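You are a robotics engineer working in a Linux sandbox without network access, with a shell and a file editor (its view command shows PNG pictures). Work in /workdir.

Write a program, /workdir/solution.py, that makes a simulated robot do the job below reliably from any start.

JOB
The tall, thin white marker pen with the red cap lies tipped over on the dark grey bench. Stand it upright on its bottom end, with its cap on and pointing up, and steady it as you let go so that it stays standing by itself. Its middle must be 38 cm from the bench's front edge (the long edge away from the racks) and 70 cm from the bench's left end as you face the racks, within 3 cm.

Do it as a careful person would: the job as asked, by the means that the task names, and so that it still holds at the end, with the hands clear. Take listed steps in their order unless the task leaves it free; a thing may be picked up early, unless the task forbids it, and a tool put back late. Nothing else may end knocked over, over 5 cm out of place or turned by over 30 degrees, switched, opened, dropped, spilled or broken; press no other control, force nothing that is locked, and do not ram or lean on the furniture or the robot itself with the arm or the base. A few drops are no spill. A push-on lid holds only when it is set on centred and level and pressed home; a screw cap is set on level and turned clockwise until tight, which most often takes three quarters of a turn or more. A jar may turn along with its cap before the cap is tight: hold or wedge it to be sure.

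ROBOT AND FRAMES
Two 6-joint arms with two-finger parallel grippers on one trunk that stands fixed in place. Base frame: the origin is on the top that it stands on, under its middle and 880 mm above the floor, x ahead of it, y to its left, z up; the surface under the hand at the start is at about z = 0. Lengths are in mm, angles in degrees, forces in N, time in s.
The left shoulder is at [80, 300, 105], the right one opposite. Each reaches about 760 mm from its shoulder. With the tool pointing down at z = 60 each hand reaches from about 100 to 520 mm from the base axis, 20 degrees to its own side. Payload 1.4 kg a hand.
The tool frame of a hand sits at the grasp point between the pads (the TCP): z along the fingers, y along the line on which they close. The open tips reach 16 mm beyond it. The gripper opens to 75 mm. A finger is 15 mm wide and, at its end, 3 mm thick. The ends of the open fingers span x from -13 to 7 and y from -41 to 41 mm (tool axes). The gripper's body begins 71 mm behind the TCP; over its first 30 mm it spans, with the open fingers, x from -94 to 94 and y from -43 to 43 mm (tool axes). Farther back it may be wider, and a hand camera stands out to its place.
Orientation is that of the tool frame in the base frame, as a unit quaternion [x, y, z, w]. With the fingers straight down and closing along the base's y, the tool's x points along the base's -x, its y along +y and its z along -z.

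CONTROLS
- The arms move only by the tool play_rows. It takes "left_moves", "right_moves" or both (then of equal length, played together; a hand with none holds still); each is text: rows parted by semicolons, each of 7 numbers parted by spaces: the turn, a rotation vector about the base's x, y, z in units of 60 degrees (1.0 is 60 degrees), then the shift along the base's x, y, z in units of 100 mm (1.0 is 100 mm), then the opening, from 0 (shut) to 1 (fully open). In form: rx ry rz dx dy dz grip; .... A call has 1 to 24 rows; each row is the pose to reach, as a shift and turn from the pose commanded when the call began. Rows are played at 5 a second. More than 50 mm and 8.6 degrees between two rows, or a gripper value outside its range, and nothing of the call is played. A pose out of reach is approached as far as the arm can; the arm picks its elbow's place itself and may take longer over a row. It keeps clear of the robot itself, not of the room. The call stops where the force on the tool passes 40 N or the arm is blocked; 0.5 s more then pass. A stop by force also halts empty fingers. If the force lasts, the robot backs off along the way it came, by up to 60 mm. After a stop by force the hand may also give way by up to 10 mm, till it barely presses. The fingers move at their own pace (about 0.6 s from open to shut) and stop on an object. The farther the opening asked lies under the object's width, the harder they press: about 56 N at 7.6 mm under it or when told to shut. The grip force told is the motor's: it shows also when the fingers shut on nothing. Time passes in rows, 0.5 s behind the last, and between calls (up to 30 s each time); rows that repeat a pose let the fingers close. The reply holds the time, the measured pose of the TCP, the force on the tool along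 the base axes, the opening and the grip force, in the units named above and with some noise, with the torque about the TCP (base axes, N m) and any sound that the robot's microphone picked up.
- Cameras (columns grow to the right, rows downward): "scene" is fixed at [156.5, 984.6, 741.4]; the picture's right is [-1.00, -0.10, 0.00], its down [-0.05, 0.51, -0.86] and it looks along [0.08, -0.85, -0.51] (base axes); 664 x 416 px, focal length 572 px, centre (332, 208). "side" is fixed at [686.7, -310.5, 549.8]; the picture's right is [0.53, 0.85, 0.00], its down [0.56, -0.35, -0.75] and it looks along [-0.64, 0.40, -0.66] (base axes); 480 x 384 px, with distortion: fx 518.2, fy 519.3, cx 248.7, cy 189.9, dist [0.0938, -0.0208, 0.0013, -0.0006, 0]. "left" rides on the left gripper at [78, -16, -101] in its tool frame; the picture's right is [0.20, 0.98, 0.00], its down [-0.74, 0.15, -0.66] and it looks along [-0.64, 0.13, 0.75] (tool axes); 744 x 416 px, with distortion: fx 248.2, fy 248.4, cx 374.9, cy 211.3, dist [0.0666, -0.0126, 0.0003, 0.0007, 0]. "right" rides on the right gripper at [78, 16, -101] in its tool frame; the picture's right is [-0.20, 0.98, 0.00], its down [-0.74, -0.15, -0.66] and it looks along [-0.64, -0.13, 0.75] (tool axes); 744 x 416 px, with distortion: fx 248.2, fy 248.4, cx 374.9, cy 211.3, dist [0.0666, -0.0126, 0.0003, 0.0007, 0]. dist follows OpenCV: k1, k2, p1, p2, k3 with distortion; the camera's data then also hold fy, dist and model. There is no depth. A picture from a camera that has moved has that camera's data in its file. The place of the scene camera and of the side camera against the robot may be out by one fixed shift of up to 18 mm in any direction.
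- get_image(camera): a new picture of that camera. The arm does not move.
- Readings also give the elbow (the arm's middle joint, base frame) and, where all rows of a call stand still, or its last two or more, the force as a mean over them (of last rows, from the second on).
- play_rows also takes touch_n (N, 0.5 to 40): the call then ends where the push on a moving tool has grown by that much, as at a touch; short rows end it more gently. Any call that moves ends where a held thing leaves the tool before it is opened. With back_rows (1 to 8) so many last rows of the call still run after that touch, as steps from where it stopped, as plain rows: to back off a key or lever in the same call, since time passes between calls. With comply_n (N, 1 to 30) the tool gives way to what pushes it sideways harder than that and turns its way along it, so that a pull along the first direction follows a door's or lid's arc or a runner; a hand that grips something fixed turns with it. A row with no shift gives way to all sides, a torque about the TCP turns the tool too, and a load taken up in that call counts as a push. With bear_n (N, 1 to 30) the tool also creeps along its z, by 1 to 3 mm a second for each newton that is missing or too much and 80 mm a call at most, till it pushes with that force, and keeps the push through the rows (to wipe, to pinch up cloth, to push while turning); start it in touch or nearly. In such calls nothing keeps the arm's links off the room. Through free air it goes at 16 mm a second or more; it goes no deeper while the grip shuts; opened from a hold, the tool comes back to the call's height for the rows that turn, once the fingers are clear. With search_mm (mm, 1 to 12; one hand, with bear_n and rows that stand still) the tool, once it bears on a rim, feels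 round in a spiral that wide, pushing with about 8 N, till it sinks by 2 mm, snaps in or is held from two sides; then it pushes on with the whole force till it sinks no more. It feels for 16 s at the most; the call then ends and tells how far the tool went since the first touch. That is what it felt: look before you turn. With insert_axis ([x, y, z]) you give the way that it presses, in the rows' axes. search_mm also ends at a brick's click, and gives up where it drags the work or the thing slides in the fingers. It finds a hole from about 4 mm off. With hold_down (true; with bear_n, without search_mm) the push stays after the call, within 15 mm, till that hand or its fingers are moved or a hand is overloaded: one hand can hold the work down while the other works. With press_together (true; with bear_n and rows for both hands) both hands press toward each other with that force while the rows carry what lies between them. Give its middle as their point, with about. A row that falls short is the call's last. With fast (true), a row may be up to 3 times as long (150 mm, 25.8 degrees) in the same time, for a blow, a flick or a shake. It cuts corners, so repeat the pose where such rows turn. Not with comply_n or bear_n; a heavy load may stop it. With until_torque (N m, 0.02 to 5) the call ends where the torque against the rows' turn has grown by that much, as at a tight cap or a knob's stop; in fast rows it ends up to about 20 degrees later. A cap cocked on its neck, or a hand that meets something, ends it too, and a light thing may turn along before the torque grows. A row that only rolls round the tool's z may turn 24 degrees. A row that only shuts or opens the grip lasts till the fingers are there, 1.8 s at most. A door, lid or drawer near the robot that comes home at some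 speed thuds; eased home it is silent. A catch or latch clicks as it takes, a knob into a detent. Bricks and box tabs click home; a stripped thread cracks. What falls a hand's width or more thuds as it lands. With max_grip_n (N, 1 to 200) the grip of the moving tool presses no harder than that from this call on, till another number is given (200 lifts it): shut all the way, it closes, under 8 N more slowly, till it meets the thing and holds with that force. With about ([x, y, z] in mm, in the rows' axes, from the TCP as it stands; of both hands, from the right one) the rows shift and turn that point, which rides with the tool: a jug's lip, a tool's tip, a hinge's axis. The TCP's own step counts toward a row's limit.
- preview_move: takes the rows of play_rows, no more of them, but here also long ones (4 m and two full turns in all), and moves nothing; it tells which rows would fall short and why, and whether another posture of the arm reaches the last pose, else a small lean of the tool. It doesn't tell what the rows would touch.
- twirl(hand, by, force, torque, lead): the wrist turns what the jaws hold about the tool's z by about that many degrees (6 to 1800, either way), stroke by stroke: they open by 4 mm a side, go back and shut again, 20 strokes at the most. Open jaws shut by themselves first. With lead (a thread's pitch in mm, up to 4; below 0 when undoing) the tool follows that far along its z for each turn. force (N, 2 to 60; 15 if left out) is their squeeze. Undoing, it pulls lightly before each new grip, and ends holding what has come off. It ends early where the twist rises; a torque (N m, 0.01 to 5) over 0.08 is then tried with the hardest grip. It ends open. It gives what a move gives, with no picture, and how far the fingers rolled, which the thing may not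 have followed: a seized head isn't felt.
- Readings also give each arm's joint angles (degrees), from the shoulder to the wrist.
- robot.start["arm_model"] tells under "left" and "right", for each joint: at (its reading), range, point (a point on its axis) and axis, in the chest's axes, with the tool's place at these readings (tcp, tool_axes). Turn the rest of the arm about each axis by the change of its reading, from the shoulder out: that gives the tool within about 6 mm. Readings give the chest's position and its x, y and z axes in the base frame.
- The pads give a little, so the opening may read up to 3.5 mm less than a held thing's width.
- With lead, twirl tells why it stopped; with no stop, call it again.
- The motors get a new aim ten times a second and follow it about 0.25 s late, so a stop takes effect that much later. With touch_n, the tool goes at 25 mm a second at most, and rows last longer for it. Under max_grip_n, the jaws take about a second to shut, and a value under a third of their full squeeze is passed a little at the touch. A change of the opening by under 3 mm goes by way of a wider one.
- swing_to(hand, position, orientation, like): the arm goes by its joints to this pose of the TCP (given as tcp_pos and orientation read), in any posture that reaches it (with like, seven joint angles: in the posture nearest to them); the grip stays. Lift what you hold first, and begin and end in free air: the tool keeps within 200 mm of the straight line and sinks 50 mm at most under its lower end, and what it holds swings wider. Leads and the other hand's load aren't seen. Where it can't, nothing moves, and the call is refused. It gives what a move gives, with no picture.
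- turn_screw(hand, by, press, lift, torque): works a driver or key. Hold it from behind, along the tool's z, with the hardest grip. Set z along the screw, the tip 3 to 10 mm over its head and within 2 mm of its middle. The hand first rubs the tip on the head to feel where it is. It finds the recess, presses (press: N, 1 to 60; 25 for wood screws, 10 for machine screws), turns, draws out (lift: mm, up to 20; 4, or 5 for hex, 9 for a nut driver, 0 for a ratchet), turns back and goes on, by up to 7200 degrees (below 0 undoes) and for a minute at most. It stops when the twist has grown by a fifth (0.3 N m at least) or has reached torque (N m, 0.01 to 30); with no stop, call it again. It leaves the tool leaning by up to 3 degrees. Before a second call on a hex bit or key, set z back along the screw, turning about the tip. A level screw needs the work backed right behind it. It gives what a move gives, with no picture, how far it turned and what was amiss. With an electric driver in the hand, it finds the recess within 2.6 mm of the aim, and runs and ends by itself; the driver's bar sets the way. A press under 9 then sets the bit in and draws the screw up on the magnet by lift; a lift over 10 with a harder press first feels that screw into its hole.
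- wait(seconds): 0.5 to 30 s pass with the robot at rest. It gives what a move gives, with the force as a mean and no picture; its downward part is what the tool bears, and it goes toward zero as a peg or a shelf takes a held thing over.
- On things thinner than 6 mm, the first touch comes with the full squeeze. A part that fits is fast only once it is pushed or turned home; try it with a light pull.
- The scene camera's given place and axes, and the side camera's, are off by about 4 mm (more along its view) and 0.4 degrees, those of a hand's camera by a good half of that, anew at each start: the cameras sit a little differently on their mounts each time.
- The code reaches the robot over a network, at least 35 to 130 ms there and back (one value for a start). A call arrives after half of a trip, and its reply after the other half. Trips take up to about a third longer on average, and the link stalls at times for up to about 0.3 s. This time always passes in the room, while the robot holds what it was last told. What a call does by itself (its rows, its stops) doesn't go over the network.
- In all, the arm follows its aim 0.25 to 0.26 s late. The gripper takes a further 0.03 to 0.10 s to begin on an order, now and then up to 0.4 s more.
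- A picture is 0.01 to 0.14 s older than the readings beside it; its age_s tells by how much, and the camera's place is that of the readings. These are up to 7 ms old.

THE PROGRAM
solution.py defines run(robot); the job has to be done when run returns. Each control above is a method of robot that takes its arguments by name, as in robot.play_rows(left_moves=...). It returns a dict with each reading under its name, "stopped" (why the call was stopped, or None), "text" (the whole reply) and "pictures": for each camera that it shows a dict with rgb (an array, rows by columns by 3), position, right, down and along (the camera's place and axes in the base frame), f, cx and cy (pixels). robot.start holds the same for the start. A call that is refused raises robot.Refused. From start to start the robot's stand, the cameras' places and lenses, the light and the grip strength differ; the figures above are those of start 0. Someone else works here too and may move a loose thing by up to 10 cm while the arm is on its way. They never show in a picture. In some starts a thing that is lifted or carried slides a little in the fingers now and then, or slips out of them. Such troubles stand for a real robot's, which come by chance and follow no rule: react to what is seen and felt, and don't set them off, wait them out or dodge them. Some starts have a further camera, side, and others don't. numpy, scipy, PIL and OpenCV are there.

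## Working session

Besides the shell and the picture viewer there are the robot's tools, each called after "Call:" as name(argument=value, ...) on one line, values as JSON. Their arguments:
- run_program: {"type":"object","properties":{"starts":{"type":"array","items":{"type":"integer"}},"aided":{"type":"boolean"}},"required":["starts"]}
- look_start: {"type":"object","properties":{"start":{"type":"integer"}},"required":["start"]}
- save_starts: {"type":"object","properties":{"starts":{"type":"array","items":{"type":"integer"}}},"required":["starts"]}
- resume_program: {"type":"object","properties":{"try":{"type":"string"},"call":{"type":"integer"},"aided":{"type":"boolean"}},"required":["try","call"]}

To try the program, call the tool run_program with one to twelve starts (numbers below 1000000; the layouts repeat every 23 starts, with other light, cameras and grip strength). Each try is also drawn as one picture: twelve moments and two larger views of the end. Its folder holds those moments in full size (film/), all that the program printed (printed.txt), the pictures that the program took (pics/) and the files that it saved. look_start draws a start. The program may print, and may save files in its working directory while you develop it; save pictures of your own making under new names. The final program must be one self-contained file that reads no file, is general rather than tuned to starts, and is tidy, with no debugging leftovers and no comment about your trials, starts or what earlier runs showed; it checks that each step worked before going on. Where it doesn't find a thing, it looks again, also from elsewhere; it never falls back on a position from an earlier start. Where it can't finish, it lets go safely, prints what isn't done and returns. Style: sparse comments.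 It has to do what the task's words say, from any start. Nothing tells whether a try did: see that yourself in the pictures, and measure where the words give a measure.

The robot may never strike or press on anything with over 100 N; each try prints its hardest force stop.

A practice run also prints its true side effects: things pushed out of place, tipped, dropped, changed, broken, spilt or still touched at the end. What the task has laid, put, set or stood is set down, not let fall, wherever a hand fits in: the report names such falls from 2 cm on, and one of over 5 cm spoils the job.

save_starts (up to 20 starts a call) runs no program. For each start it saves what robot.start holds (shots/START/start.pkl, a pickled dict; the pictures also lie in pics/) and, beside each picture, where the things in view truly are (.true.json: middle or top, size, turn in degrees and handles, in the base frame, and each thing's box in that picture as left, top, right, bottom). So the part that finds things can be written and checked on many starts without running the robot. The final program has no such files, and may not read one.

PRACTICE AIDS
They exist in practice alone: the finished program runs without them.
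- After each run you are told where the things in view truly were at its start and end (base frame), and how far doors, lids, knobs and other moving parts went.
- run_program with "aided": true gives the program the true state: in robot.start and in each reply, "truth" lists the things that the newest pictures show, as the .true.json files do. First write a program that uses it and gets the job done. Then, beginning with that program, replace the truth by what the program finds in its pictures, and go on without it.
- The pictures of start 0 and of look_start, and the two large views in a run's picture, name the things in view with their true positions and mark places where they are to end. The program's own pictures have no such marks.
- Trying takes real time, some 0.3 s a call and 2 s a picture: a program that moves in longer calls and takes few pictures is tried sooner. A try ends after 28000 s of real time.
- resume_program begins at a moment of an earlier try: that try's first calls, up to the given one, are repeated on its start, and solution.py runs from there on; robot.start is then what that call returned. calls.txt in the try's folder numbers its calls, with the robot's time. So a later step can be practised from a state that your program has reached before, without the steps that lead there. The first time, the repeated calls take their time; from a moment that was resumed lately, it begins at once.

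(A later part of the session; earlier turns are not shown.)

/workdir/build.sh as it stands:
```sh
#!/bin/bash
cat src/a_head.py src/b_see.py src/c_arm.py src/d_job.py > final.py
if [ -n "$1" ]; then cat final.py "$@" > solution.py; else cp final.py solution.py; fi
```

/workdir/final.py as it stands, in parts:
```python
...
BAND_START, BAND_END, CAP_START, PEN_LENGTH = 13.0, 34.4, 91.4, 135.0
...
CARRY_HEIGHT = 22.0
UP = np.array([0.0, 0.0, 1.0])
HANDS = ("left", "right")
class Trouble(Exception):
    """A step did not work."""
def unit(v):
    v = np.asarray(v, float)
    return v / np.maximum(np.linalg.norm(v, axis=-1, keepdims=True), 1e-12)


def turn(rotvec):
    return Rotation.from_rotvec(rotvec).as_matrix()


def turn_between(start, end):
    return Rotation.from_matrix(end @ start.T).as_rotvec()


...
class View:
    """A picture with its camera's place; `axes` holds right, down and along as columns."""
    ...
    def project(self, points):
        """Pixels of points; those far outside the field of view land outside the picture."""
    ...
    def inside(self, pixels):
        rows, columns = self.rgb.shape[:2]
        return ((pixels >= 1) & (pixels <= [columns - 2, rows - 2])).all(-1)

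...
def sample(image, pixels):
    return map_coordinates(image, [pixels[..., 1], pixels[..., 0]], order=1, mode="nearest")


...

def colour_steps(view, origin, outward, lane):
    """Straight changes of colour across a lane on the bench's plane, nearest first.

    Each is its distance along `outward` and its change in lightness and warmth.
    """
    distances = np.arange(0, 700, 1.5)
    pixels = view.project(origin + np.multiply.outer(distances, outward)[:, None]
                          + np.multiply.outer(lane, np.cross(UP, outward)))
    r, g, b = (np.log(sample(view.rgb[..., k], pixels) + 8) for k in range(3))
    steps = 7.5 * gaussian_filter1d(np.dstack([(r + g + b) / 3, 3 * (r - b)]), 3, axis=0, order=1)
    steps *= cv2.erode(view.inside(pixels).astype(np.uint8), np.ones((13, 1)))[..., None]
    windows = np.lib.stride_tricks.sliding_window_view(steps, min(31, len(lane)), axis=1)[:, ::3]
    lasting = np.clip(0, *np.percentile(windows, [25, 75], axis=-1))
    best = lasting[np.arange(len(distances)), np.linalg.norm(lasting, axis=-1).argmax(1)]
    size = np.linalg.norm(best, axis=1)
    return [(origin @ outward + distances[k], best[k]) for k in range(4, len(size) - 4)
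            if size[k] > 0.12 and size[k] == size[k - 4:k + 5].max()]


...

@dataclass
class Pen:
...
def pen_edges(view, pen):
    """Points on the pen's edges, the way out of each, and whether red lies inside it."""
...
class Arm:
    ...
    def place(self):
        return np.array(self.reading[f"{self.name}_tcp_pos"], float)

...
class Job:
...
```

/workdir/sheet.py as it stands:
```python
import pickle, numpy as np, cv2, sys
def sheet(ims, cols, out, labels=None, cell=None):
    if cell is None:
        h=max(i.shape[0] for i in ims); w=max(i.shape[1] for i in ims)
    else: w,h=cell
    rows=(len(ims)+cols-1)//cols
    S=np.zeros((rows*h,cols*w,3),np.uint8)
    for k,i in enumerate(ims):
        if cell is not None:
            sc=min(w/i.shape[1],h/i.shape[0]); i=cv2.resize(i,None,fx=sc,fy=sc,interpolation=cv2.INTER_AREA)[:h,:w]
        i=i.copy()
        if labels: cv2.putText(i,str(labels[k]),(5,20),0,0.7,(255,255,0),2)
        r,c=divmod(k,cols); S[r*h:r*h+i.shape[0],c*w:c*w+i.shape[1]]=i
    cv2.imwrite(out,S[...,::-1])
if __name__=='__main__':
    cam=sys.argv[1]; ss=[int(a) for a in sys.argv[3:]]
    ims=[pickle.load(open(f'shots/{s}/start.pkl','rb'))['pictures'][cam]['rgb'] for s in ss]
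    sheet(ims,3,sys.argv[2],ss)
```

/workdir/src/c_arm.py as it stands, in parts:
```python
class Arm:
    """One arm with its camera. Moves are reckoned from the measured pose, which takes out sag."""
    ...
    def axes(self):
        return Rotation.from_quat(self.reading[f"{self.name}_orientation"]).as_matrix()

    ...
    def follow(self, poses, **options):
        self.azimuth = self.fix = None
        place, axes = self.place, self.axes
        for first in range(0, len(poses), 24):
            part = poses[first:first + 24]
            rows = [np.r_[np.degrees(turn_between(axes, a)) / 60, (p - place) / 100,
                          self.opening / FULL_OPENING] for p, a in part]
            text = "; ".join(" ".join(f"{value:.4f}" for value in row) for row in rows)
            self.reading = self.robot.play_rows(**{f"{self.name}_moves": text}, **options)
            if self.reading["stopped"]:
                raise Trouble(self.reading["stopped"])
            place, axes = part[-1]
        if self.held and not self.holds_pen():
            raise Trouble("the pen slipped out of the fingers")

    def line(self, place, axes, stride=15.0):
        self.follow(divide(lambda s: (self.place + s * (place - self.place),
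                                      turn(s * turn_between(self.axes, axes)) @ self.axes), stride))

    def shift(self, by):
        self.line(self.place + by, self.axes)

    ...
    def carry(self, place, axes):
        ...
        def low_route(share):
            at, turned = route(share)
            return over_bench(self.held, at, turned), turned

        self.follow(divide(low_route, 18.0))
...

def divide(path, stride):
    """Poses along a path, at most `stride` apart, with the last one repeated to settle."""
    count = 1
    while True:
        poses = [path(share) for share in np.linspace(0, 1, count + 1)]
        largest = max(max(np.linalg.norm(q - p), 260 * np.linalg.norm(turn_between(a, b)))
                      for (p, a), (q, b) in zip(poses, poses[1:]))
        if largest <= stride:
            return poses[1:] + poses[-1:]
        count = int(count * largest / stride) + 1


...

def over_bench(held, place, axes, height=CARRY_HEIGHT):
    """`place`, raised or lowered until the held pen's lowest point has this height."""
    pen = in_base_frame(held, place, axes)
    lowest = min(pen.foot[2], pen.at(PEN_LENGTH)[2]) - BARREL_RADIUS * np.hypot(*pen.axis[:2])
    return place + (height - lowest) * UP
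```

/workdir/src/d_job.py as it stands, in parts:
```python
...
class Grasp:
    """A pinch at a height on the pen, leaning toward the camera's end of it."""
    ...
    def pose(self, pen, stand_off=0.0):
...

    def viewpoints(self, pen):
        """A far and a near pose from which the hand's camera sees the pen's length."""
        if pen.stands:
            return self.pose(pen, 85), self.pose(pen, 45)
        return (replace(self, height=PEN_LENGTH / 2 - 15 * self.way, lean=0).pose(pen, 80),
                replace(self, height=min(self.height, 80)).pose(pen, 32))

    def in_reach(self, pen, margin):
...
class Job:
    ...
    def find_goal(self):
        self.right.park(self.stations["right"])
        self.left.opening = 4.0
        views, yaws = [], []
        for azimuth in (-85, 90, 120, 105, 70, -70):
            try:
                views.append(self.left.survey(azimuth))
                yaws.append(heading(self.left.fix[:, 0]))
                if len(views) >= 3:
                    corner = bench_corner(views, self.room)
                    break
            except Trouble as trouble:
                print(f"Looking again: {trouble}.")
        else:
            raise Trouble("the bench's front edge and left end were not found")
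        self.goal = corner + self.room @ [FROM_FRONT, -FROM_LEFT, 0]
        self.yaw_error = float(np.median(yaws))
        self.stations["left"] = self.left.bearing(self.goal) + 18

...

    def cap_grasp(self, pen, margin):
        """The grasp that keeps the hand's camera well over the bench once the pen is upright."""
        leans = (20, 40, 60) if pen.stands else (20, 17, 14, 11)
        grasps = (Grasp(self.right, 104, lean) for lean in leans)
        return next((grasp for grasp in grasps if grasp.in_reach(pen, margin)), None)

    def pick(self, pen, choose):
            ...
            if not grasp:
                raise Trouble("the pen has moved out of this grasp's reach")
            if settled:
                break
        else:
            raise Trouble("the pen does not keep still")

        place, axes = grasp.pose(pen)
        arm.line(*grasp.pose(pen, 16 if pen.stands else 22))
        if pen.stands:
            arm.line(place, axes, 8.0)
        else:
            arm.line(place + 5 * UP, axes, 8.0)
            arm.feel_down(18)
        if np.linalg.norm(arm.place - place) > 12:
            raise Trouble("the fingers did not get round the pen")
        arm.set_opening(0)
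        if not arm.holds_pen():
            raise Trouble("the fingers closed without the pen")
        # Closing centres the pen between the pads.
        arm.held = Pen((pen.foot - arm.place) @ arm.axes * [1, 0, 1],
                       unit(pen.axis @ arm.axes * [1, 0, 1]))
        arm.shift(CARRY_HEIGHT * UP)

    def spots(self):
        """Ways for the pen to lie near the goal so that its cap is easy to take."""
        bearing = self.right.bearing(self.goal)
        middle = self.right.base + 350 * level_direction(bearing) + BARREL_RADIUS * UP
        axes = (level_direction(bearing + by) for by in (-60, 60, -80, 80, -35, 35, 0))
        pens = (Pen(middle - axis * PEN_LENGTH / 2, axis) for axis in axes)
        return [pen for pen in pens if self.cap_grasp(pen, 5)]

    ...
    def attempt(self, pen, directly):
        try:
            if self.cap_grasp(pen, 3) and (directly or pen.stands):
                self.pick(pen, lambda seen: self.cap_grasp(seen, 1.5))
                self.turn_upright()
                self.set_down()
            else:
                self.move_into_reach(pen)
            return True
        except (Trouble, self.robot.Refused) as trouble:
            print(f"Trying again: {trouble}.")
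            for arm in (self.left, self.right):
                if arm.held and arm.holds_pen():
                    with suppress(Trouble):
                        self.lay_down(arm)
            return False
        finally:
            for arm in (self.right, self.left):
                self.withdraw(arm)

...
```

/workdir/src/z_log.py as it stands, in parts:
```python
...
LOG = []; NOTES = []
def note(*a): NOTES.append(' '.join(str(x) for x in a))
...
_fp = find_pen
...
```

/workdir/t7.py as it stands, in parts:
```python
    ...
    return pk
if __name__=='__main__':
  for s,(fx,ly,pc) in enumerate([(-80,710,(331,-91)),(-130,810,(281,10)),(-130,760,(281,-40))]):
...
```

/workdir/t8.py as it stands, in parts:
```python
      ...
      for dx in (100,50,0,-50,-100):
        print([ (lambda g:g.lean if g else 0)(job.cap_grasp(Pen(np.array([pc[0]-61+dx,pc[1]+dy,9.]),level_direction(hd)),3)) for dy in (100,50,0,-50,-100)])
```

```bash
cd /workdir && for s in 3 6 9; do echo == $s; cut -c1-170 runs/009_start$s/notes.txt | head -14; done; grep -h feel runs/009_*/notes.txt | cut -c1-110
cat > rp.py <<'EOF'
from final import *
import pickle,time,json,sys,glob
from sheet import sheet
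np.set_printoptions(precision=2,suppress=True,linewidth=200)
class Fake:
    def __init__(s,start): s.start=start
class Run:
    def __init__(s,path):
        s.L=pickle.load(open(path+'/log.pkl','rb')); s.r=Fake(s.L[0][2]); s.job=Job(s.r)
    def pics(s,cam=None): return [i for i,(n,k,d) in enumerate(s.L) if n=='get_image' and cam in (None,k['camera'])]
    def look(s,i,level=False,yaw=None,pen=None):
        cam=s.L[i][1]['camera']; s.r.get_image=lambda camera:s.L[i][2]
        if cam not in HANDS: return View(cam,s.L[i][2]['pictures'][cam])
        arm=getattr(s.job,cam); arm.fix=None
        arm.reading=[d for n,k,d in s.L[:i] if n!='get_image'][-1]
        return arm.look(level,yaw,pen)
    def truth(s,i):
        T={t['name']:t for t in s.L[i][2].get('truth',[])}
        if 'marker pen' in T and 'marker cap' in T:
            a,b=np.array(T['marker pen']['centre']),np.array(T['marker cap']['centre']); ax=unit(b-a); return Pen(a-61*ax,ax)
def draw(v,pen,size=220):
    pts=v.project(pen_edges(v,pen)[0]); c=(pts.min(0)+pts.max(0))/2; h=max(np.ptp(pts,axis=0))/2*1.2; k=size/2/h
    M=np.array([[k,0,size/2-k*c[0]],[0,k,size/2-k*c[1]]]); im=cv2.warpAffine(v.rgb,M,(size,size),flags=cv2.INTER_CUBIC).clip(0,255).astype(np.uint8)
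    for p in pts@M[:,:2].T+M[:,2]: cv2.circle(im,tuple((p*16).astype(int)),12,(0,255,0),-1,cv2.LINE_AA,4)
    return im
EOF
cat > t9.py <<'EOF'
from rp import *
ims=[]
for s in (7,11,13):
    R=Run(f'runs/009_start{s}'); print(s)
    for i in R.pics('left')[:3]:
        v=R.look(i,True); ims.append(v.rgb.astype(np.uint8))
        fr=colour_steps(v,v.place*[1,1,0],np.array([-1.,0,0]),np.arange(-400,400,4.0))
        print('  F',[(round(d),c) for d,c in fr][:5])
        print('  L',[(round(d),c) for d,c in colour_steps(v,np.array([-125,v.place[1],0]),np.array([0,1.,0]),-np.arange(12,110,4.0))][:4])
R=Run('runs/009_start6'); i=[k for k in R.pics('left') if k>25][0]; ims.append(R.look(i).rgb.astype(np.uint8))
sheet(ims,3,'dev/a.png',list(range(len(ims))))
EOF
python3 t9.py | sed 's/array//g'
```

```text
== 3
8 find_goal [281.6  11.5   0. ] yaw 0.6
10   see left None
10 locate foot [260.8 -88.2   8.9] ax [57.3 -0.7 -0. ] m 0.97 TRUE foot [270. -91.   9.] ax [57.3  0.   0. ] tilt 90 low -2.0
12   see right foot [273.9 -95.6   3.5] ax [57.2  3.8  1.5] m 1.00
14   see right foot [269.3 -98.3   6.1] ax [57.2  3.8  0.4] m 1.00
23 feel 23.2 [-0.9 -2.2 -0.5 -0.7 -0.5 -0.3  0.9]
25 pick TROUBLE stopped in row 3 (right hand): the held thing left the tool; the commanded pose is now the measured one
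29   see left None
29 locate foot [261.6 -93.6   8.9] ax [57.3 -2.2 -0. ] m 0.98 TRUE foot [271.  -96.8   9. ] ax [57.3 -1.1  0. ] tilt 90 low -3.0
31   see right foot [ 274.9 -102.1    2.5] ax [57.2  2.4  1.9] m 1.00
33   see right foot [ 269.6 -104.3    3.7] ax [57.2  2.6  1.5] m 1.00
42 feel 22.9 [-0.5 -1.5 -1.4 -0.5 -0.5 -0.1  0.5]
44 pick [('foot [91.4 -0.  47.1] ax [-53.7   0.  -20. ] m 0.00', 17.2)]
47 turn_upright [273.6  -0.6 124. ]
== 6
8 find_goal [310.2   9.4   0. ] yaw 0.3
10   see left None
10 locate foot [283.9 -87.4   8.9] ax [57.3 -0.6 -0. ] m 0.97 TRUE foot [270. -91.   9.] ax [57.3  0.   0. ] tilt 90 low -2.0
12   see right foot [274.6 -87.    4. ] ax [56.9  4.6  4.4] m 1.00
14   see right foot [270.4 -89.8   1.7] ax [57.   4.7  4. ] m 1.00
29 feel 24.7 [-1.2 -1.3 -0.8 -1.3 -0.3 -0.5 -1.8 -0.4 -0.8 -0.4 -0.7 -0.3  0.5]
31 pick [('foot [89.1 -0.  42.7] ax [-53.2   0.  -21.4] m 0.00', 16.9)]
34 turn_upright [361.1 -84.2  38.8]
35   see left None
36   see left None
36 held_pen TROUBLE the pen is not seen in the hand
49 feel 26.2 [-0.7 -1.2 -1.5 -1.8 -1.2 -1.4 -1.4 -0.3 -0.4 -0.2  0.4]
56   see left None
56 locate foot [231.  -13.    8.9] ax [ 55.4 -14.6  -0. ] m 0.98 TRUE foot [217.  -15.7   9. ] ax [ 55.5 -14.4   0. ] tilt 90 low -3.0
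== 9
8 find_goal [256.1 104.1   0. ] yaw 0.9
10   see left None
10 locate foot [223.6  13.9   8.9] ax [57.3 -0.9 -0. ] m 0.99 TRUE foot [220.   11.2   9. ] ax [57.3 -1.1  0. ] tilt 90 low -2.0
12   see right foot [220.6  17.6   4.9] ax [57.2  0.9  2.3] m 1.00
14   see right foot [219.5  14.1   4.3] ax [57.2  0.8  2.3] m 1.00
24 feel 26.3 [-2.1 -1.5 -1.9 -2.4 -0.4 -0.2 -0.9  0.7]
26 pick TROUBLE stopped in row 3 (right hand): the held thing left the tool; the commanded pose is now the measured one
30   see left None
30 locate foot [223.   17.3   8.9] ax [57.3 -1.3 -0. ] m 0.99 TRUE foot [220.   14.2   9. ] ax [57.3 -1.1  0. ] tilt 90 low -2.0
32   see right foot [220.2  21.8   5. ] ax [57.3  0.4  2.3] m 1.00
34   see right foot [218.8  18.2   4.5] ax [57.3  0.4  2.2] m 1.00
44 feel 24.9 [-1.6 -1.3 -2.1 -1.3 -0.4 -0.5 -0.2  1.2]
46 pick [('foot [96.5 -0.  40.3] ax [-54.6   0.  -17.4] m 0.00', 17.2)]
49 turn_upright [252.7  95.5 127.3]
23 feel 25.1 [-1.3 -1.5 -1.5 -1.2 -0.1 -0.2  0.5]
40 feel 114.8 [-2.4 -1.2 -1.5 -0.9 -0.3 -0.1  0.8]
46 feel 109.2 [-0.5 -0.5  0.1  0.5]
28 feel 28.5 [-1.  -2.3 -2.4 -1.  -0.4 -0.4 -0.2  0.5]
47 feel 120.2 [-1.6 -1.7 -0.9 -1.8 -1.5 -1.2 -0.1 -0.1  0.5]
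24 feel 27.3 [-1.3 -2.  -1.4 -1.  -1.1 -0.3 -0.1  0.5]
45 feel 112.8 [-1.2 -1.8 -1.4 -1.9 -0.5 -1.8 -2.2 -0.3 -0.1 -0.2  0.8]
27 feel 25.9 [-1.2 -1.3 -1.9 -0.7  0.  -0.3  0.2]
45 feel 108.6 [-2.8 -0.8 -1.4 -1.4 -1.1 -0.2  0.2  0.7]
24 feel 26.4 [-1.9 -1.6 -1.3 -1.4 -0.3 -0.8 -0.1  0.5]
41 feel 122.0 [-1.4 -1.8 -1.9 -1.3 -0.1 -0.1  0.8]
23 feel 23.2 [-0.9 -2.2 -0.5 -0.7 -0.5 -0.3  0.9]
42 feel 22.9 [-0.5 -1.5 -1.4 -0.5 -0.5 -0.1  0.5]
61 feel 115.3 [-1.8 -1.1 -1.2 -1.9 -1.3 -0.2 -0.3 -0.1  0.8]
25 feel 28.5 [-2.2 -1.1 -1.4 -0.8 -0.4  0.1  0.5]
45 feel 101.6 [-2.2 -1.1 -1.6 -1.6 -2.  -1.4 -0.2 -0.4 -0.1  1. ]
25 feel 31.4 [-2.2 -1.4 -1.3 -1.3 -1.4 -0.1 -0.2 -0.5  0.4]
46 feel 114.8 [-1.9 -1.4 -1.4 -1.4 -1.4 -1.6 -1.  -0.2 -0.5 -0.1  0.8]
29 feel 24.7 [-1.2 -1.3 -0.8 -1.3 -0.3 -0.5 -1.8 -0.4 -0.8 -0.4 -0.7 -0.3  0.5]
49 feel 26.2 [-0.7 -1.2 -1.5 -1.8 -1.2 -1.4 -1.4 -0.3 -0.4 -0.2  0.4]
71 feel 26.2 [-1.8 -1.8 -1.8 -1.3 -1.2 -0.3 -0.4 -0.3  0.5]
91 feel 134.2 [-0.7 -2.1 -0.8 -1.6 -1.6 -1.4 -1.2 -0.2  0.   0.8]
26 feel 27.6 [-1.2 -1.9 -1.4 -1.9 -1.7 -1.1 -0.4 -0.7 -0.1  0.3]
40 feel 130.5 [-0.9  0.  -0.3  0.8]
24 feel 26.3 [-2.1 -1.5 -1.9 -2.4 -0.4 -0.2 -0.9  0.7]
44 feel 24.9 [-1.6 -1.3 -2.1 -1.3 -0.4 -0.5 -0.2  1.2]
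63 feel 125.2 [-3.  -0.4 -1.7 -1.3 -1.5 -1.  -0.3 -0.1  0.7]
7
  F [(-32, ([-0.38, -0.11])), (-8, ([0.15, 0.  ])), (57, ([0.35, 0.  ])), (132, ([0.28, 0.27]))]
  L []
  F [(129, ([0.35, 0.08])), (477, ([-0.17,  0.  ])), (491, ([ 0.11, -0.06])), (537, ([-0.17,  0.29]))]
  L [(807, ([0.05, 0.13]))]
  F [(129, ([0.38, 0.17])), (515, ([-0.19,  0.  ])), (528, ([ 0.14, -0.05])), (573, ([-0.23,  0.3 ]))]
  L [(811, ([0.12, 0.15])), (889, ([-0.15, -0.02])), (904, ([ 0.13, -0.05])), (946, ([-0.15,  0.22]))]
11
  F [(-23, ([-0.48, -0.1 ])), (32, ([0.14, 0.  ])), (67, ([0.31, 0.04])), (142, ([0.22, 0.24]))]
  L []
  F [(140, ([0.26, 0.16])), (485, ([-0.15,  0.  ])), (497, ([ 0.12, -0.06])), (544, ([-0.18,  0.27]))]
  L []
  F [(142, ([0.26, 0.2 ])), (521, ([-0.19,  0.02])), (533, ([ 0.14, -0.06])), (581, ([-0.22,  0.29]))]
  L [(812, ([0.12, 0.21])), (895, ([-0.16, -0.  ])), (908, ([ 0.15, -0.07])), (952, ([-0.16,  0.22]))]
13
  F [(44, ([0.37, 0.09])), (123, ([0.29, 0.27]))]
  L []
  F [(121, ([0.42, 0.08])), (471, ([-0.18,  0.02])), (484, ([ 0.13, -0.05])), (529, ([-0.21,  0.29]))]
  L [(755, ([0.14, 0.14]))]
  F [(117, ([0.37, 0.14])), (510, ([-0.21,  0.01])), (522, ([ 0.17, -0.05])), (569, ([-0.24,  0.32]))]
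  L [(759, ([0.2 , 0.15])), (885, ([-0.13, -0.  ])), (898, ([ 0.13, -0.08])), (940, ([-0.15,  0.22]))]
```

View /workdir/dev/a.png

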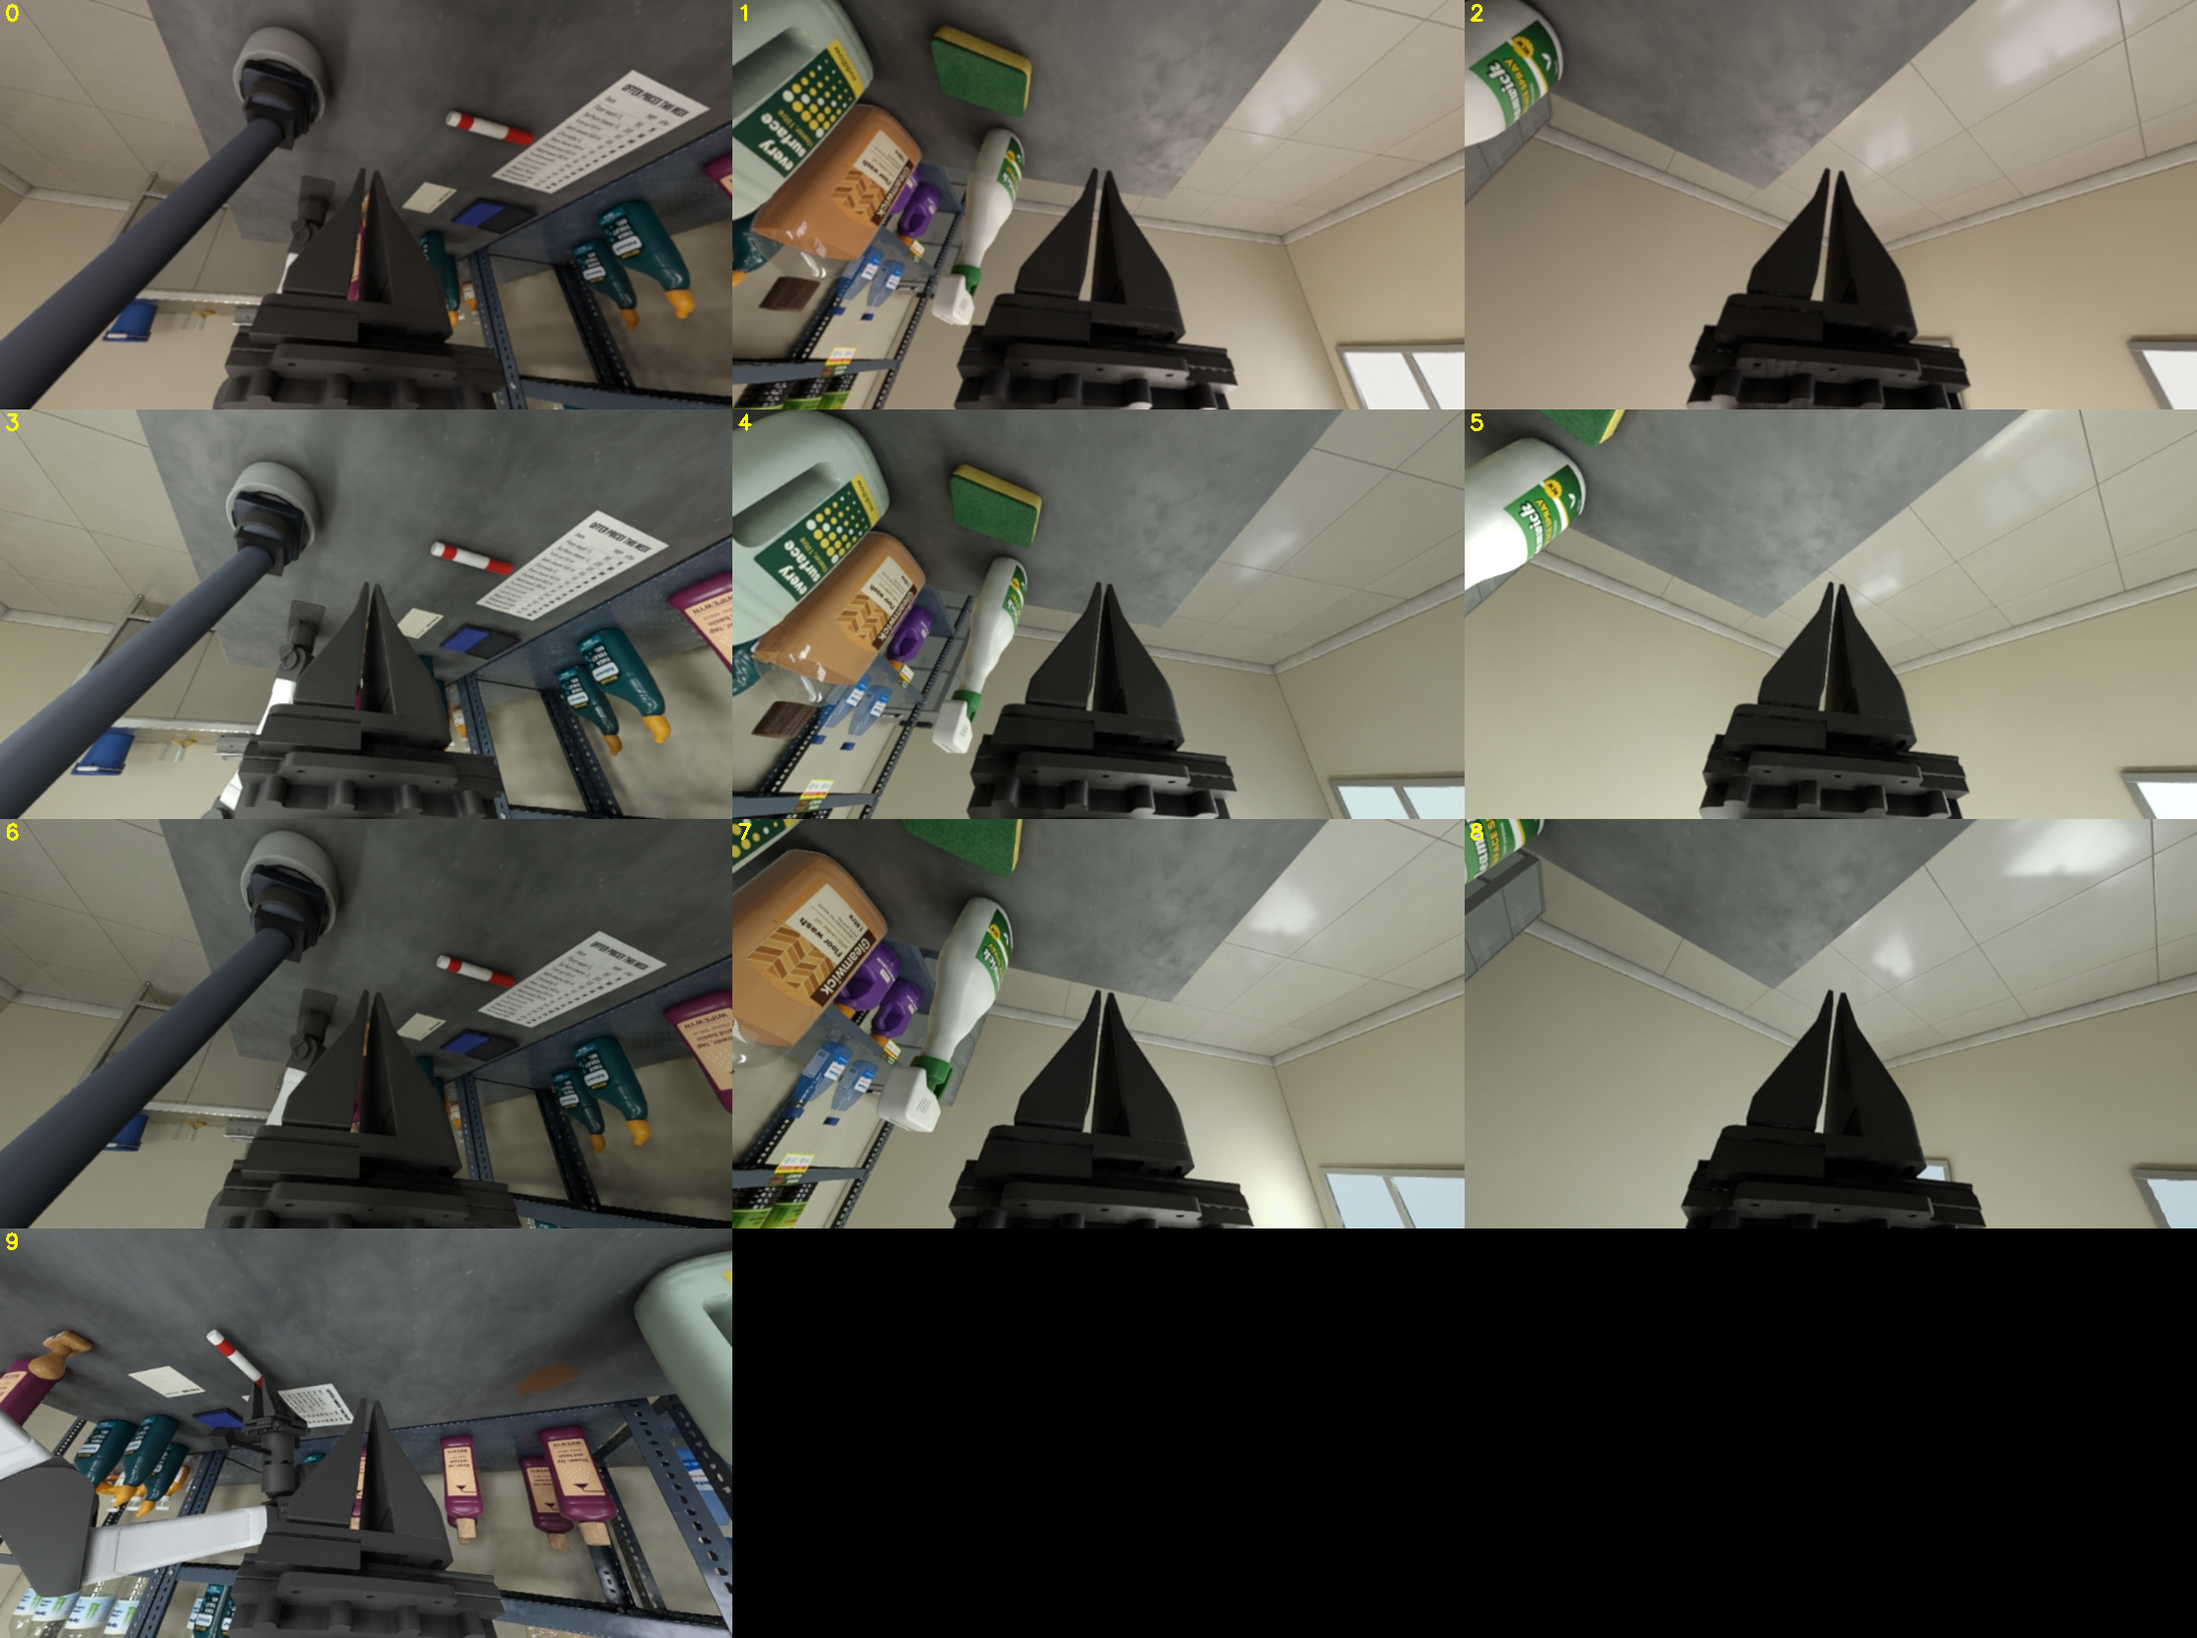

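```bash
cd /workdir && cat > t10.py <<'EOF'
from rp import *
def show(run,idx):
    R=Run(run)
    for i in idx:
        n,k,d=R.L[i]
        if n=='play_rows':
            rows=k.get('right_moves',k.get('left_moves')).split(';')
            print(i,d['time'],len(rows),'rows last',rows[-1],'|',d['right_tcp_pos'],d['right_joint angles'],d['right_width'],d['right_grasp_force'],[l for l in d['text'].split('\n') if not l.startswith(('left_','right_','time','chest','right joints'))])
show('runs/009_start6',range(29,35))
show('runs/009_start3',[23,24,25,42,43,44])
show('runs/009_start9',[24,25,26,44,45,46])
R=Run('runs/009_start6')
for i in (32,33,34):
    print(R.L[i][1]['right_moves'].split(';')[:2])
EOF
python3 t10.py
```

```text
29 42.3 2 rows last  0.0000 0.0000 0.0000 0.0000 0.0000 0.0300 0.6133 | [367.8, -83.1, 15.4] [29.1, 52.5, 0.0, 59.1, 84.7, 82.2, 23.5] 46.1 0.0 []
30 45.2 3 rows last  0.0000 0.0000 0.0000 0.0000 0.0000 0.0000 0.0000 | [367.7, -77.9, 15.1] [29.3, 52.8, 0.0, 58.7, 84.4, 81.3, 23.7] 16.9 22.8 []
31 46.4 3 rows last  0.0000 0.0000 0.0000 0.0000 0.0000 0.2200 0.0000 | [373.3, -80.1, 28.0] [29.3, 51.6, 0.0, 57.0, 85.6, 82.7, 23.5] 16.9 23.1 []
33 47.4 24 rows last  0.6323 -1.2204 0.6034 -0.6017 0.8594 0.9333 0.0000 | [374.0, -78.7, 34.8] [29.5, 50.6, 0.0, 56.9, 85.7, 82.8, 23.1] 16.9 22.9 ['right hand out of reach, approached as far as the arm can: row 1 (row 1: joint 4 at its end (1 is at the shoulder); short by 19.0 mm and 2.0 degrees)']
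34 48.4 2 rows last  0.0321 -0.0474 0.0163 -0.0691 -0.0146 -0.0073 0.0000 | [361.1, -84.2, 38.8] [29.9, 44.8, 0.0, 65.8, 81.2, 82.9, 22.7] 16.9 22.6 []
23 35.6 2 rows last  0.0000 0.0000 0.0000 0.0000 0.0000 0.0300 0.6133 | [373.0, -90.8, 19.0] [27.8, 51.8, 0.0, 59.5, 84.4, 82.4, 23.1] 45.9 0.0 []
24 38.0 3 rows last  0.0000 0.0000 0.0000 0.0000 0.0000 0.0000 0.0000 | [373.5, -90.6, 18.9] [27.7, 51.9, 0.0, 59.4, 84.4, 82.1, 23.1] 17.2 22.5 []
25 40.1 3 rows last  0.0000 0.0000 0.0000 0.0000 0.0000 0.2200 0.0000 | [371.7, -91.3, 36.8] [27.8, 50.5, 0.0, 57.6, 87.4, 82.5, 23.1] 0.5 0.3 ['stopped in row 3 (right hand): the held thing left the tool; the commanded pose is now the measured one']
42 59.9 2 rows last  0.0000 0.0000 0.0000 0.0000 0.0000 0.0300 0.6133 | [371.1, -98.9, 18.9] [26.7, 51.9, 0.0, 60.0, 85.5, 82.0, 22.8] 46.4 0.0 []
43 62.5 3 rows last  0.0000 0.0000 0.0000 0.0000 0.0000 0.0000 0.0000 | [371.2, -97.7, 18.7] [26.6, 51.6, 0.0, 60.5, 84.9, 81.6, 22.9] 17.2 23.5 []
44 63.5 3 rows last  0.0000 0.0000 0.0000 0.0000 0.0000 0.2200 0.0000 | [371.5, -98.5, 31.4] [26.7, 51.2, 0.0, 58.3, 87.5, 81.9, 22.9] 17.2 23.5 ['right hand out of reach, approached as far as the arm can: row 2 (row 2: joint 4 at its end (1 is at the shoulder); short by 5.0 mm and 0.0 degrees)']
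24 35.1 2 rows last  0.0000 0.0000 0.0000 0.0000 0.0000 0.0300 0.6133 | [321.4, 16.9, 17.6] [42.6, 54.4, 0.0, 53.8, 83.3, 80.2, 40.3] 46.2 0.0 []
25 38.0 3 rows last  0.0000 0.0000 0.0000 0.0000 0.0000 0.0000 0.0000 | [322.0, 18.9, 17.6] [42.6, 54.5, 0.0, 53.6, 83.0, 79.8, 40.5] 17.3 22.8 []
26 40.0 3 rows last  0.0000 0.0000 0.0000 0.0000 0.0000 0.2200 0.0000 | [321.9, 16.1, 35.9] [42.5, 54.2, 0.0, 50.0, 87.5, 80.4, 40.5] 0.0 44.8 ['stopped in row 3 (right hand): the held thing left the tool; the commanded pose is now the measured one']
44 60.2 2 rows last  0.0000 0.0000 0.0000 0.0000 0.0000 0.0300 0.6133 | [322.4, 20.3, 18.7] [42.5, 54.7, 0.0, 53.1, 83.4, 79.5, 41.2] 45.4 0.1 []
45 62.8 3 rows last  0.0000 0.0000 0.0000 0.0000 0.0000 0.0000 0.0000 | [322.5, 20.6, 17.7] [42.6, 55.1, 0.0, 52.5, 83.7, 79.6, 41.3] 17.2 20.2 []
46 63.9 3 rows last  0.0000 0.0000 0.0000 0.0000 0.0000 0.2200 0.0000 | [321.8, 19.4, 35.3] [42.5, 54.8, 0.0, 49.2, 87.6, 79.6, 41.3] 17.2 20.5 []Traceback (most recent call last):
  File "/workdir/t10.py", line 14, in <module>
    print(R.L[i][1]['right_moves'].split(';')[:2])
          ~~~~~~~~~^^^^^^^^^^^^^^^
KeyError: 'right_moves'
```

```bash
cd /workdir && python3 - <<'EOF'
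s=open('src/b_see.py').read()
a=s.index('def colour_steps'); b=s.index('@dataclass')
s=s[:a]+'''def steps_to_floor(view, origin, outward, lane):
    """Straight edges across a lane on the bench's plane beyond which it is warmer and no darker.

    Each is given as its distance along `outward` and its strength, the nearest first.
    """
    distances = np.arange(0, 700, 1.5)
    pixels = view.project(origin + np.multiply.outer(distances, outward)[:, None]
                          + np.multiply.outer(lane, np.cross(UP, outward)))
    r, g, b = (np.log(sample(view.rgb[..., k], pixels) + 8) for k in range(3))
    steps = 7.5 * gaussian_filter1d(np.dstack([(r + g + b) / 3, 3 * (r - b)]), 3, axis=0, order=1)
    steps *= cv2.erode(view.inside(pixels).astype(np.uint8), np.ones((13, 1)))[..., None]
    stretches = np.lib.stride_tricks.sliding_window_view(steps, 31, axis=1)[:, ::3]
    lighter, warmer = np.moveaxis(np.percentile(stretches, 35, axis=-1), -1, 0)
    strength = np.where((lighter > -0.02) & (warmer > 0.05), lighter + 2 * warmer, 0).max(1)
    return [(origin @ outward + distances[k], strength[k]) for k in range(8, len(strength) - 8)
            if strength[k] > 0.22 and strength[k] == strength[k - 8:k + 9].max()]


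def agreed(values):
    """The mean of the largest group of measurements that agree."""
    groups = [[v for v in values if abs(v - value) < 22] for value in values]
    group = max(groups, key=len, default=[])
    if len(group) < 2:
        raise Trouble("the bench's edges were not seen clearly")
    return float(np.mean(group))


def bench_corner(views, room):
    """The corner of front edge and left end, from levelled pictures taken over the bench."""
    ahead, leftward = room[:, 0], room[:, 1]
    fronts = [steps_to_floor(view, view.place * [1, 1, 0], -ahead, np.arange(-400, 400, 4.0))
              for view in views]
    front = agreed([max(steps, key=lambda step: step[1])[0] for steps in fronts if steps])
    ends = [steps_to_floor(view, (view.place @ leftward) * leftward - front * ahead, leftward,
                           -np.arange(12, 220, 4.0)) for view in views]
    return agreed([steps[0][0] for steps in ends if steps]) * leftward - front * ahead


'''+s[b:]
open('src/b_see.py','w').write(s)
EOF
./build.sh src/z_log.py; cat > t9.py <<'EOF'
from rp import *
import final
src=open('final.py').read().replace('strength[k] > 0.22','strength[k] > 0.05'); G={'__name__':'final'}; exec(src,G); low=G['steps_to_floor']
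for run in sorted(sum([glob.glob(a) for a in sys.argv[1:]],[])):
    R=Run(run); V=[R.look(i,True) for i in R.pics('left')[:3]]; c=bench_corner(V,R.job.room); out=[]
    f=lambda L:' '.join(f'{d:.0f}:{s:.2f}' for d,s in L)
    print(run[5:],c[:2].round(),'F',' | '.join(f(low(v,v.place*[1,1,0],np.array([-1.,0,0]),np.arange(-400,400,4.0))[:3]) for v in V),' L',' | '.join(f([x for x in low(v,np.array([c[0],v.place[1],0]),np.array([0,1.,0]),-np.arange(12,220,4.0)) if x[0]<c[1]+30]) for v in V))
EOF
python3 t9.py 'runs/008_*' 'runs/009_*'
```

```text
008_start0 [-82. 708.] F -7:0.18 62:0.62 81:0.89 | 84:0.88 544:0.39 | 81:0.90 571:0.41  L  | 707:0.90 | 710:0.99
008_start1 [-117.  809.] F 43:0.74 118:0.86 | 116:0.73 535:0.38 | 118:0.76 573:0.44  L  | 807:0.71 | 811:0.78
008_start2 [-133.  758.] F 66:0.68 142:0.91 | 130:0.87 541:0.39 | 131:0.95 580:0.40  L  | 757:0.80 | 758:0.89
009_start10 [-123.  762.] F 61:0.67 134:0.53 | 125:0.76 542:0.51 | 123:0.81 585:0.50  L  | 760:0.73 | 763:0.86
009_start11 [-141.  810.] F 4:0.28 67:0.52 142:0.70 | 140:0.64 550:0.37 | 142:0.66 587:0.37  L  | 808:0.25 | 812:0.67
009_start12 [-112.  761.] F 35:0.91 116:0.88 | 111:0.78 528:0.41 | 111:0.75 567:0.48  L  | 758:0.83 | 763:0.92
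009_start13 [-124.  756.] F -27:0.21 45:0.73 123:0.85 | 121:0.61 535:0.42 | 117:0.66 575:0.43  L  | 757:0.60 | 759:0.74
009_start14 [-134.  756.] F 63:0.67 138:0.68 | 131:0.66 544:0.40 | 131:0.66 577:0.40  L  | 755:0.51 | 759:0.63
009_start3 [-97. 711.] F 18:0.34 81:0.39 108:0.76 | 92:0.79 542:0.42 | 93:0.82 577:0.40  L  | 711:0.78 | 711:0.88
009_start4 [-121.  809.] F -29:0.23 42:0.71 120:0.62 | 123:0.47 543:0.31 | 119:0.55 563:0.10 578:0.37  L  | 808:0.33 | 811:0.54
009_start5 [-129.  758.] F -6:0.27 62:0.53 135:0.73 | 131:0.78 554:0.40 | 128:0.75 568:0.08 586:0.39  L  | 756:0.67 | 757:0.84
009_start6 [-70. 709.] F 43:0.73 68:0.87 | 71:0.75 524:0.45 | 69:0.78 561:0.47  L  | 708:0.86 | 710:0.92
009_start7 [-131.  809.] F 132:0.84 | 128:0.55 543:0.33 | 129:0.73 581:0.37  L  | 807:0.32 | 811:0.65
009_start8 [-131.  761.] F 63:0.54 138:0.70 | 130:0.66 547:0.38 | 128:0.74 566:0.08 582:0.41  L  | 759:0.44 | 763:0.67
009_start9 [-123.  804.] F 49:0.74 125:0.84 | 125:0.86 544:0.41 | 121:0.86 579:0.42  L  | 802:0.67 | 805:0.93
```

```bash
cd /workdir && python3 - <<'EOF'
def sub(f,*pairs):
    s=open(f).read()
    for a,b in zip(pairs[::2],pairs[1::2]):
        assert s.count(a)==1,(f,a,s.count(a)); s=s.replace(a,b)
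    open(f,'w').write(s)
open('ed.py','w').write('''def sub(f,*pairs):
    s=open(f).read()
    for a,b in zip(pairs[::2],pairs[1::2]):
        assert s.count(a)==1,(f,a,s.count(a)); s=s.replace(a,b)
    open(f,'w').write(s)
''')
s=open('src/b_see.py').read()
a=s.index('def agreed'); b=s.index('def bench_corner')
s=s[:a]+'''def agreed(sightings):
    """The distance at which several pictures, each with its list of edges, show the strongest."""
    def group_at(distance):
        nearby = ([step for step in steps if abs(step[0] - distance) < 22] for steps in sightings)
        return [max(steps, key=lambda step: step[1]) for steps in nearby if steps]

    groups = (group_at(distance) for steps in sightings for distance, _ in steps)
    group = max(groups, key=lambda group: sum(strength for _, strength in group), default=[])
    if len(group) < 2:
        raise Trouble("the bench's edges were not seen clearly")
    return float(np.mean([distance for distance, _ in group]))


'''+s[b:]
open('src/b_see.py','w').write(s)
sub('src/b_see.py','''    fronts = [steps_to_floor(view, view.place * [1, 1, 0], -ahead, np.arange(-400, 400, 4.0))
              for view in views]
    front = agreed([max(steps, key=lambda step: step[1])[0] for steps in fronts if steps])
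    ends = [steps_to_floor(view, (view.place @ leftward) * leftward - front * ahead, leftward,
                           -np.arange(12, 220, 4.0)) for view in views]
    return agreed([steps[0][0] for steps in ends if steps]) * leftward - front * ahead
''','''    front = agreed([steps_to_floor(view, view.place * [1, 1, 0], -ahead, np.arange(-400, 400, 4.0))
                    for view in views])
    end = agreed([steps_to_floor(view, (view.place @ leftward) * leftward - front * ahead, leftward,
                                 -np.arange(12, 220, 4.0))[:1] for view in views])
    return end * leftward - front * ahead
''')
sub('src/c_arm.py','''            place, axes = part[-1]
''','''            place, axes = part[-1]
            if distance_between((place, axes), (self.place, self.axes)) > 40:
                raise Trouble(f"the {self.name} hand fell short of its way")
''','''        largest = max(max(np.linalg.norm(q - p), 260 * np.linalg.norm(turn_between(a, b)))
                      for (p, a), (q, b) in zip(poses, poses[1:]))
''','''        largest = max(map(distance_between, poses, poses[1:]))
''','''def divide(path, stride):''','''def distance_between(pose, other):
    """The shift between two poses, or their turn counted at the length of a hand."""
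    return max(np.linalg.norm(other[0] - pose[0]),
               260 * np.linalg.norm(turn_between(pose[1], other[1])))


def divide(path, stride):''','''            return over_bench(self.held, at, turned), turned
''','''            return at + min(1, 5 * share) * lift_needed(self.held, at, turned) * UP, turned
''','''def over_bench(held, place, axes, height=CARRY_HEIGHT):
    """`place`, raised or lowered until the held pen's lowest point has this height."""
''','''def lift_needed(held, place, axes):
    """How far the held pen's lowest point is under the carrying height at this pose."""
''','''    return place + (height - lowest) * UP
''','''    return CARRY_HEIGHT - lowest
''')
sub('src/d_job.py','''                replace(self, height=min(self.height, 80)).pose(pen, 32))''',
'''                replace(self, height=min(self.height, 76)).above(pen, 32))''',
'''    def viewpoints(self, pen):''','''    def above(self, pen, stand_off):
        """Off the pen, with less lean, since a leaning wrist nears its limit as it rises."""
        return replace(self, lean=max(0.0, self.lean - 0.17 * stand_off)).pose(pen, stand_off)

    def viewpoints(self, pen):''',
'(-85, 90, 120, 105, 70, -70)','(-85, 100, 125, 80, 140, -70)',
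'''    def cap_grasp(self, pen, margin):
        """The grasp that keeps the hand's camera well over the bench once the pen is upright."""
        leans = (20, 40, 60) if pen.stands else (20, 17, 14, 11)
        grasps = (Grasp(self.right, 104, lean) for lean in leans)
''','''    def cap_grasp(self, pen, margin, least_lean=11):
        """The grasp that keeps the hand's camera well over the bench once the pen is upright."""
        leans = (20, 40, 60) if pen.stands else range(20, least_lean - 1, -3)
        grasps = (Grasp(self.right, CAP_START + 15, lean) for lean in leans)
''','''        arm.line(*grasp.pose(pen, 16 if pen.stands else 22))
        if pen.stands:
            arm.line(place, axes, 8.0)
        else:
''','''        if pen.stands:
            arm.line(place, axes, 8.0)
        else:
            arm.line(*grasp.above(pen, 22))
''','''        arm.shift(CARRY_HEIGHT * UP)
''','''        ease = 0.0 if pen.stands else np.radians(min(grasp.lean, 4))
        arm.line(arm.place + CARRY_HEIGHT * UP, turn(-ease * axes[:, 1]) @ arm.axes, 8.0)
''','self.cap_grasp(pen, 5)]','self.cap_grasp(pen, 8, 17)]','self.cap_grasp(pen, 3) and','self.cap_grasp(pen, 5) and','self.cap_grasp(seen, 1.5))','self.cap_grasp(seen, 3.5, 5))')
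EOF
cat >> src/z_log.py <<'EOF'
_so = Arm.set_opening
def so(self, opening):
    _so(self, opening)
    if opening == 0 and DEBUG_HAND:
        p = _fp(self.look(), None) 
        if p:
            f, a = (p.foot - self.place) @ self.axes, p.axis @ self.axes; t = (-3 - f[0]) / a[0]
            note(len(LOG) - 1, 'in hand h %.1f y %.1f depth %.1f' % (t, *(f + t * a)[1:]), self.width)
        else: note(len(LOG) - 1, 'in hand not found')
Arm.set_opening = so
DEBUG_HAND = True
EOF
./build.sh src/z_log.py; python3 t9.py 'runs/008_*' 'runs/009_*' | cut -c1-26 | tr '\n' ' '; sed -i 's/level_direction(hd)),3))/level_direction(hd)),5))/' t8.py; python3 t8.py | grep -v '^[0-9]'
```

```text
008_start0 [-82. 708.] F - 008_start1 [-117.  809.] F 008_start2 [-133.  758.] F 009_start10 [-125.  762.]  009_start11 [-141.  810.]  009_start12 [-112.  761.]  009_start13 [-124.  756.]  009_start14 [-134.  756.]  009_start3 [-97. 711.] F 1 009_start4 [-120.  809.] F 009_start5 [-129.  758.] F 009_start6 [-70. 709.] F 4 009_start7 [-131.  809.] F 009_start8 [-131.  761.] F 009_start9 [-123.  804.] F corner [-82.7 708.1   0. ] (-80, 710) [-5.  -4.8 -5. ] 0.08491121608342636 0.4
spots [-8, 112, -28, 132]
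observer -32.72665040859858 [[286.3397482886685, 98.78206791059952], [253.1237408260197, 196.31297073151396], [249.45461358106644, 134.95076030951532]]
heading 0
[0, 0, 0, 0, 0]
[0, 0, 0, 11, 11]
[0, 11, 14, 17, 20]
[14, 20, 20, 20, 20]
[20, 20, 20, 20, 20]
corner [-116.9  809.4    0. ] (-130, 810) [-2.7 -2.7 -2.8] -0.09442422317892477 0.4
spots [4, 124, -16, 144]
observer -25.42940311582509 [[302.23243513252663, 30.85117378171165], [262.6415634862637, 145.01212318108446], [236.64208251635438, 69.8526619668904]]
heading 0
[0, 0, 0, 0, 0]
[0, 0, 0, 11, 14]
[0, 0, 14, 20, 20]
[0, 14, 20, 20, 20]
[14, 20, 20, 20, 20]
corner [-134.   757.4    0. ] (-130, 760) [0.6 0.8 0.8] -0.09231848139532177 0.5
spots [3, 123, -17, 143]
observer -34.74746489213313 [[298.3041943342098, 54.964800733353115], [261.5821996928982, 164.00022093725624], [260.0201483480708, 107.79595757405603]]
heading 0
[0, 0, 0, 0, 11]
[0, 0, 11, 14, 17]
[0, 14, 20, 20, 20]
[14, 20, 20, 20, 20]
[20, 20, 20, 20, 20]
```

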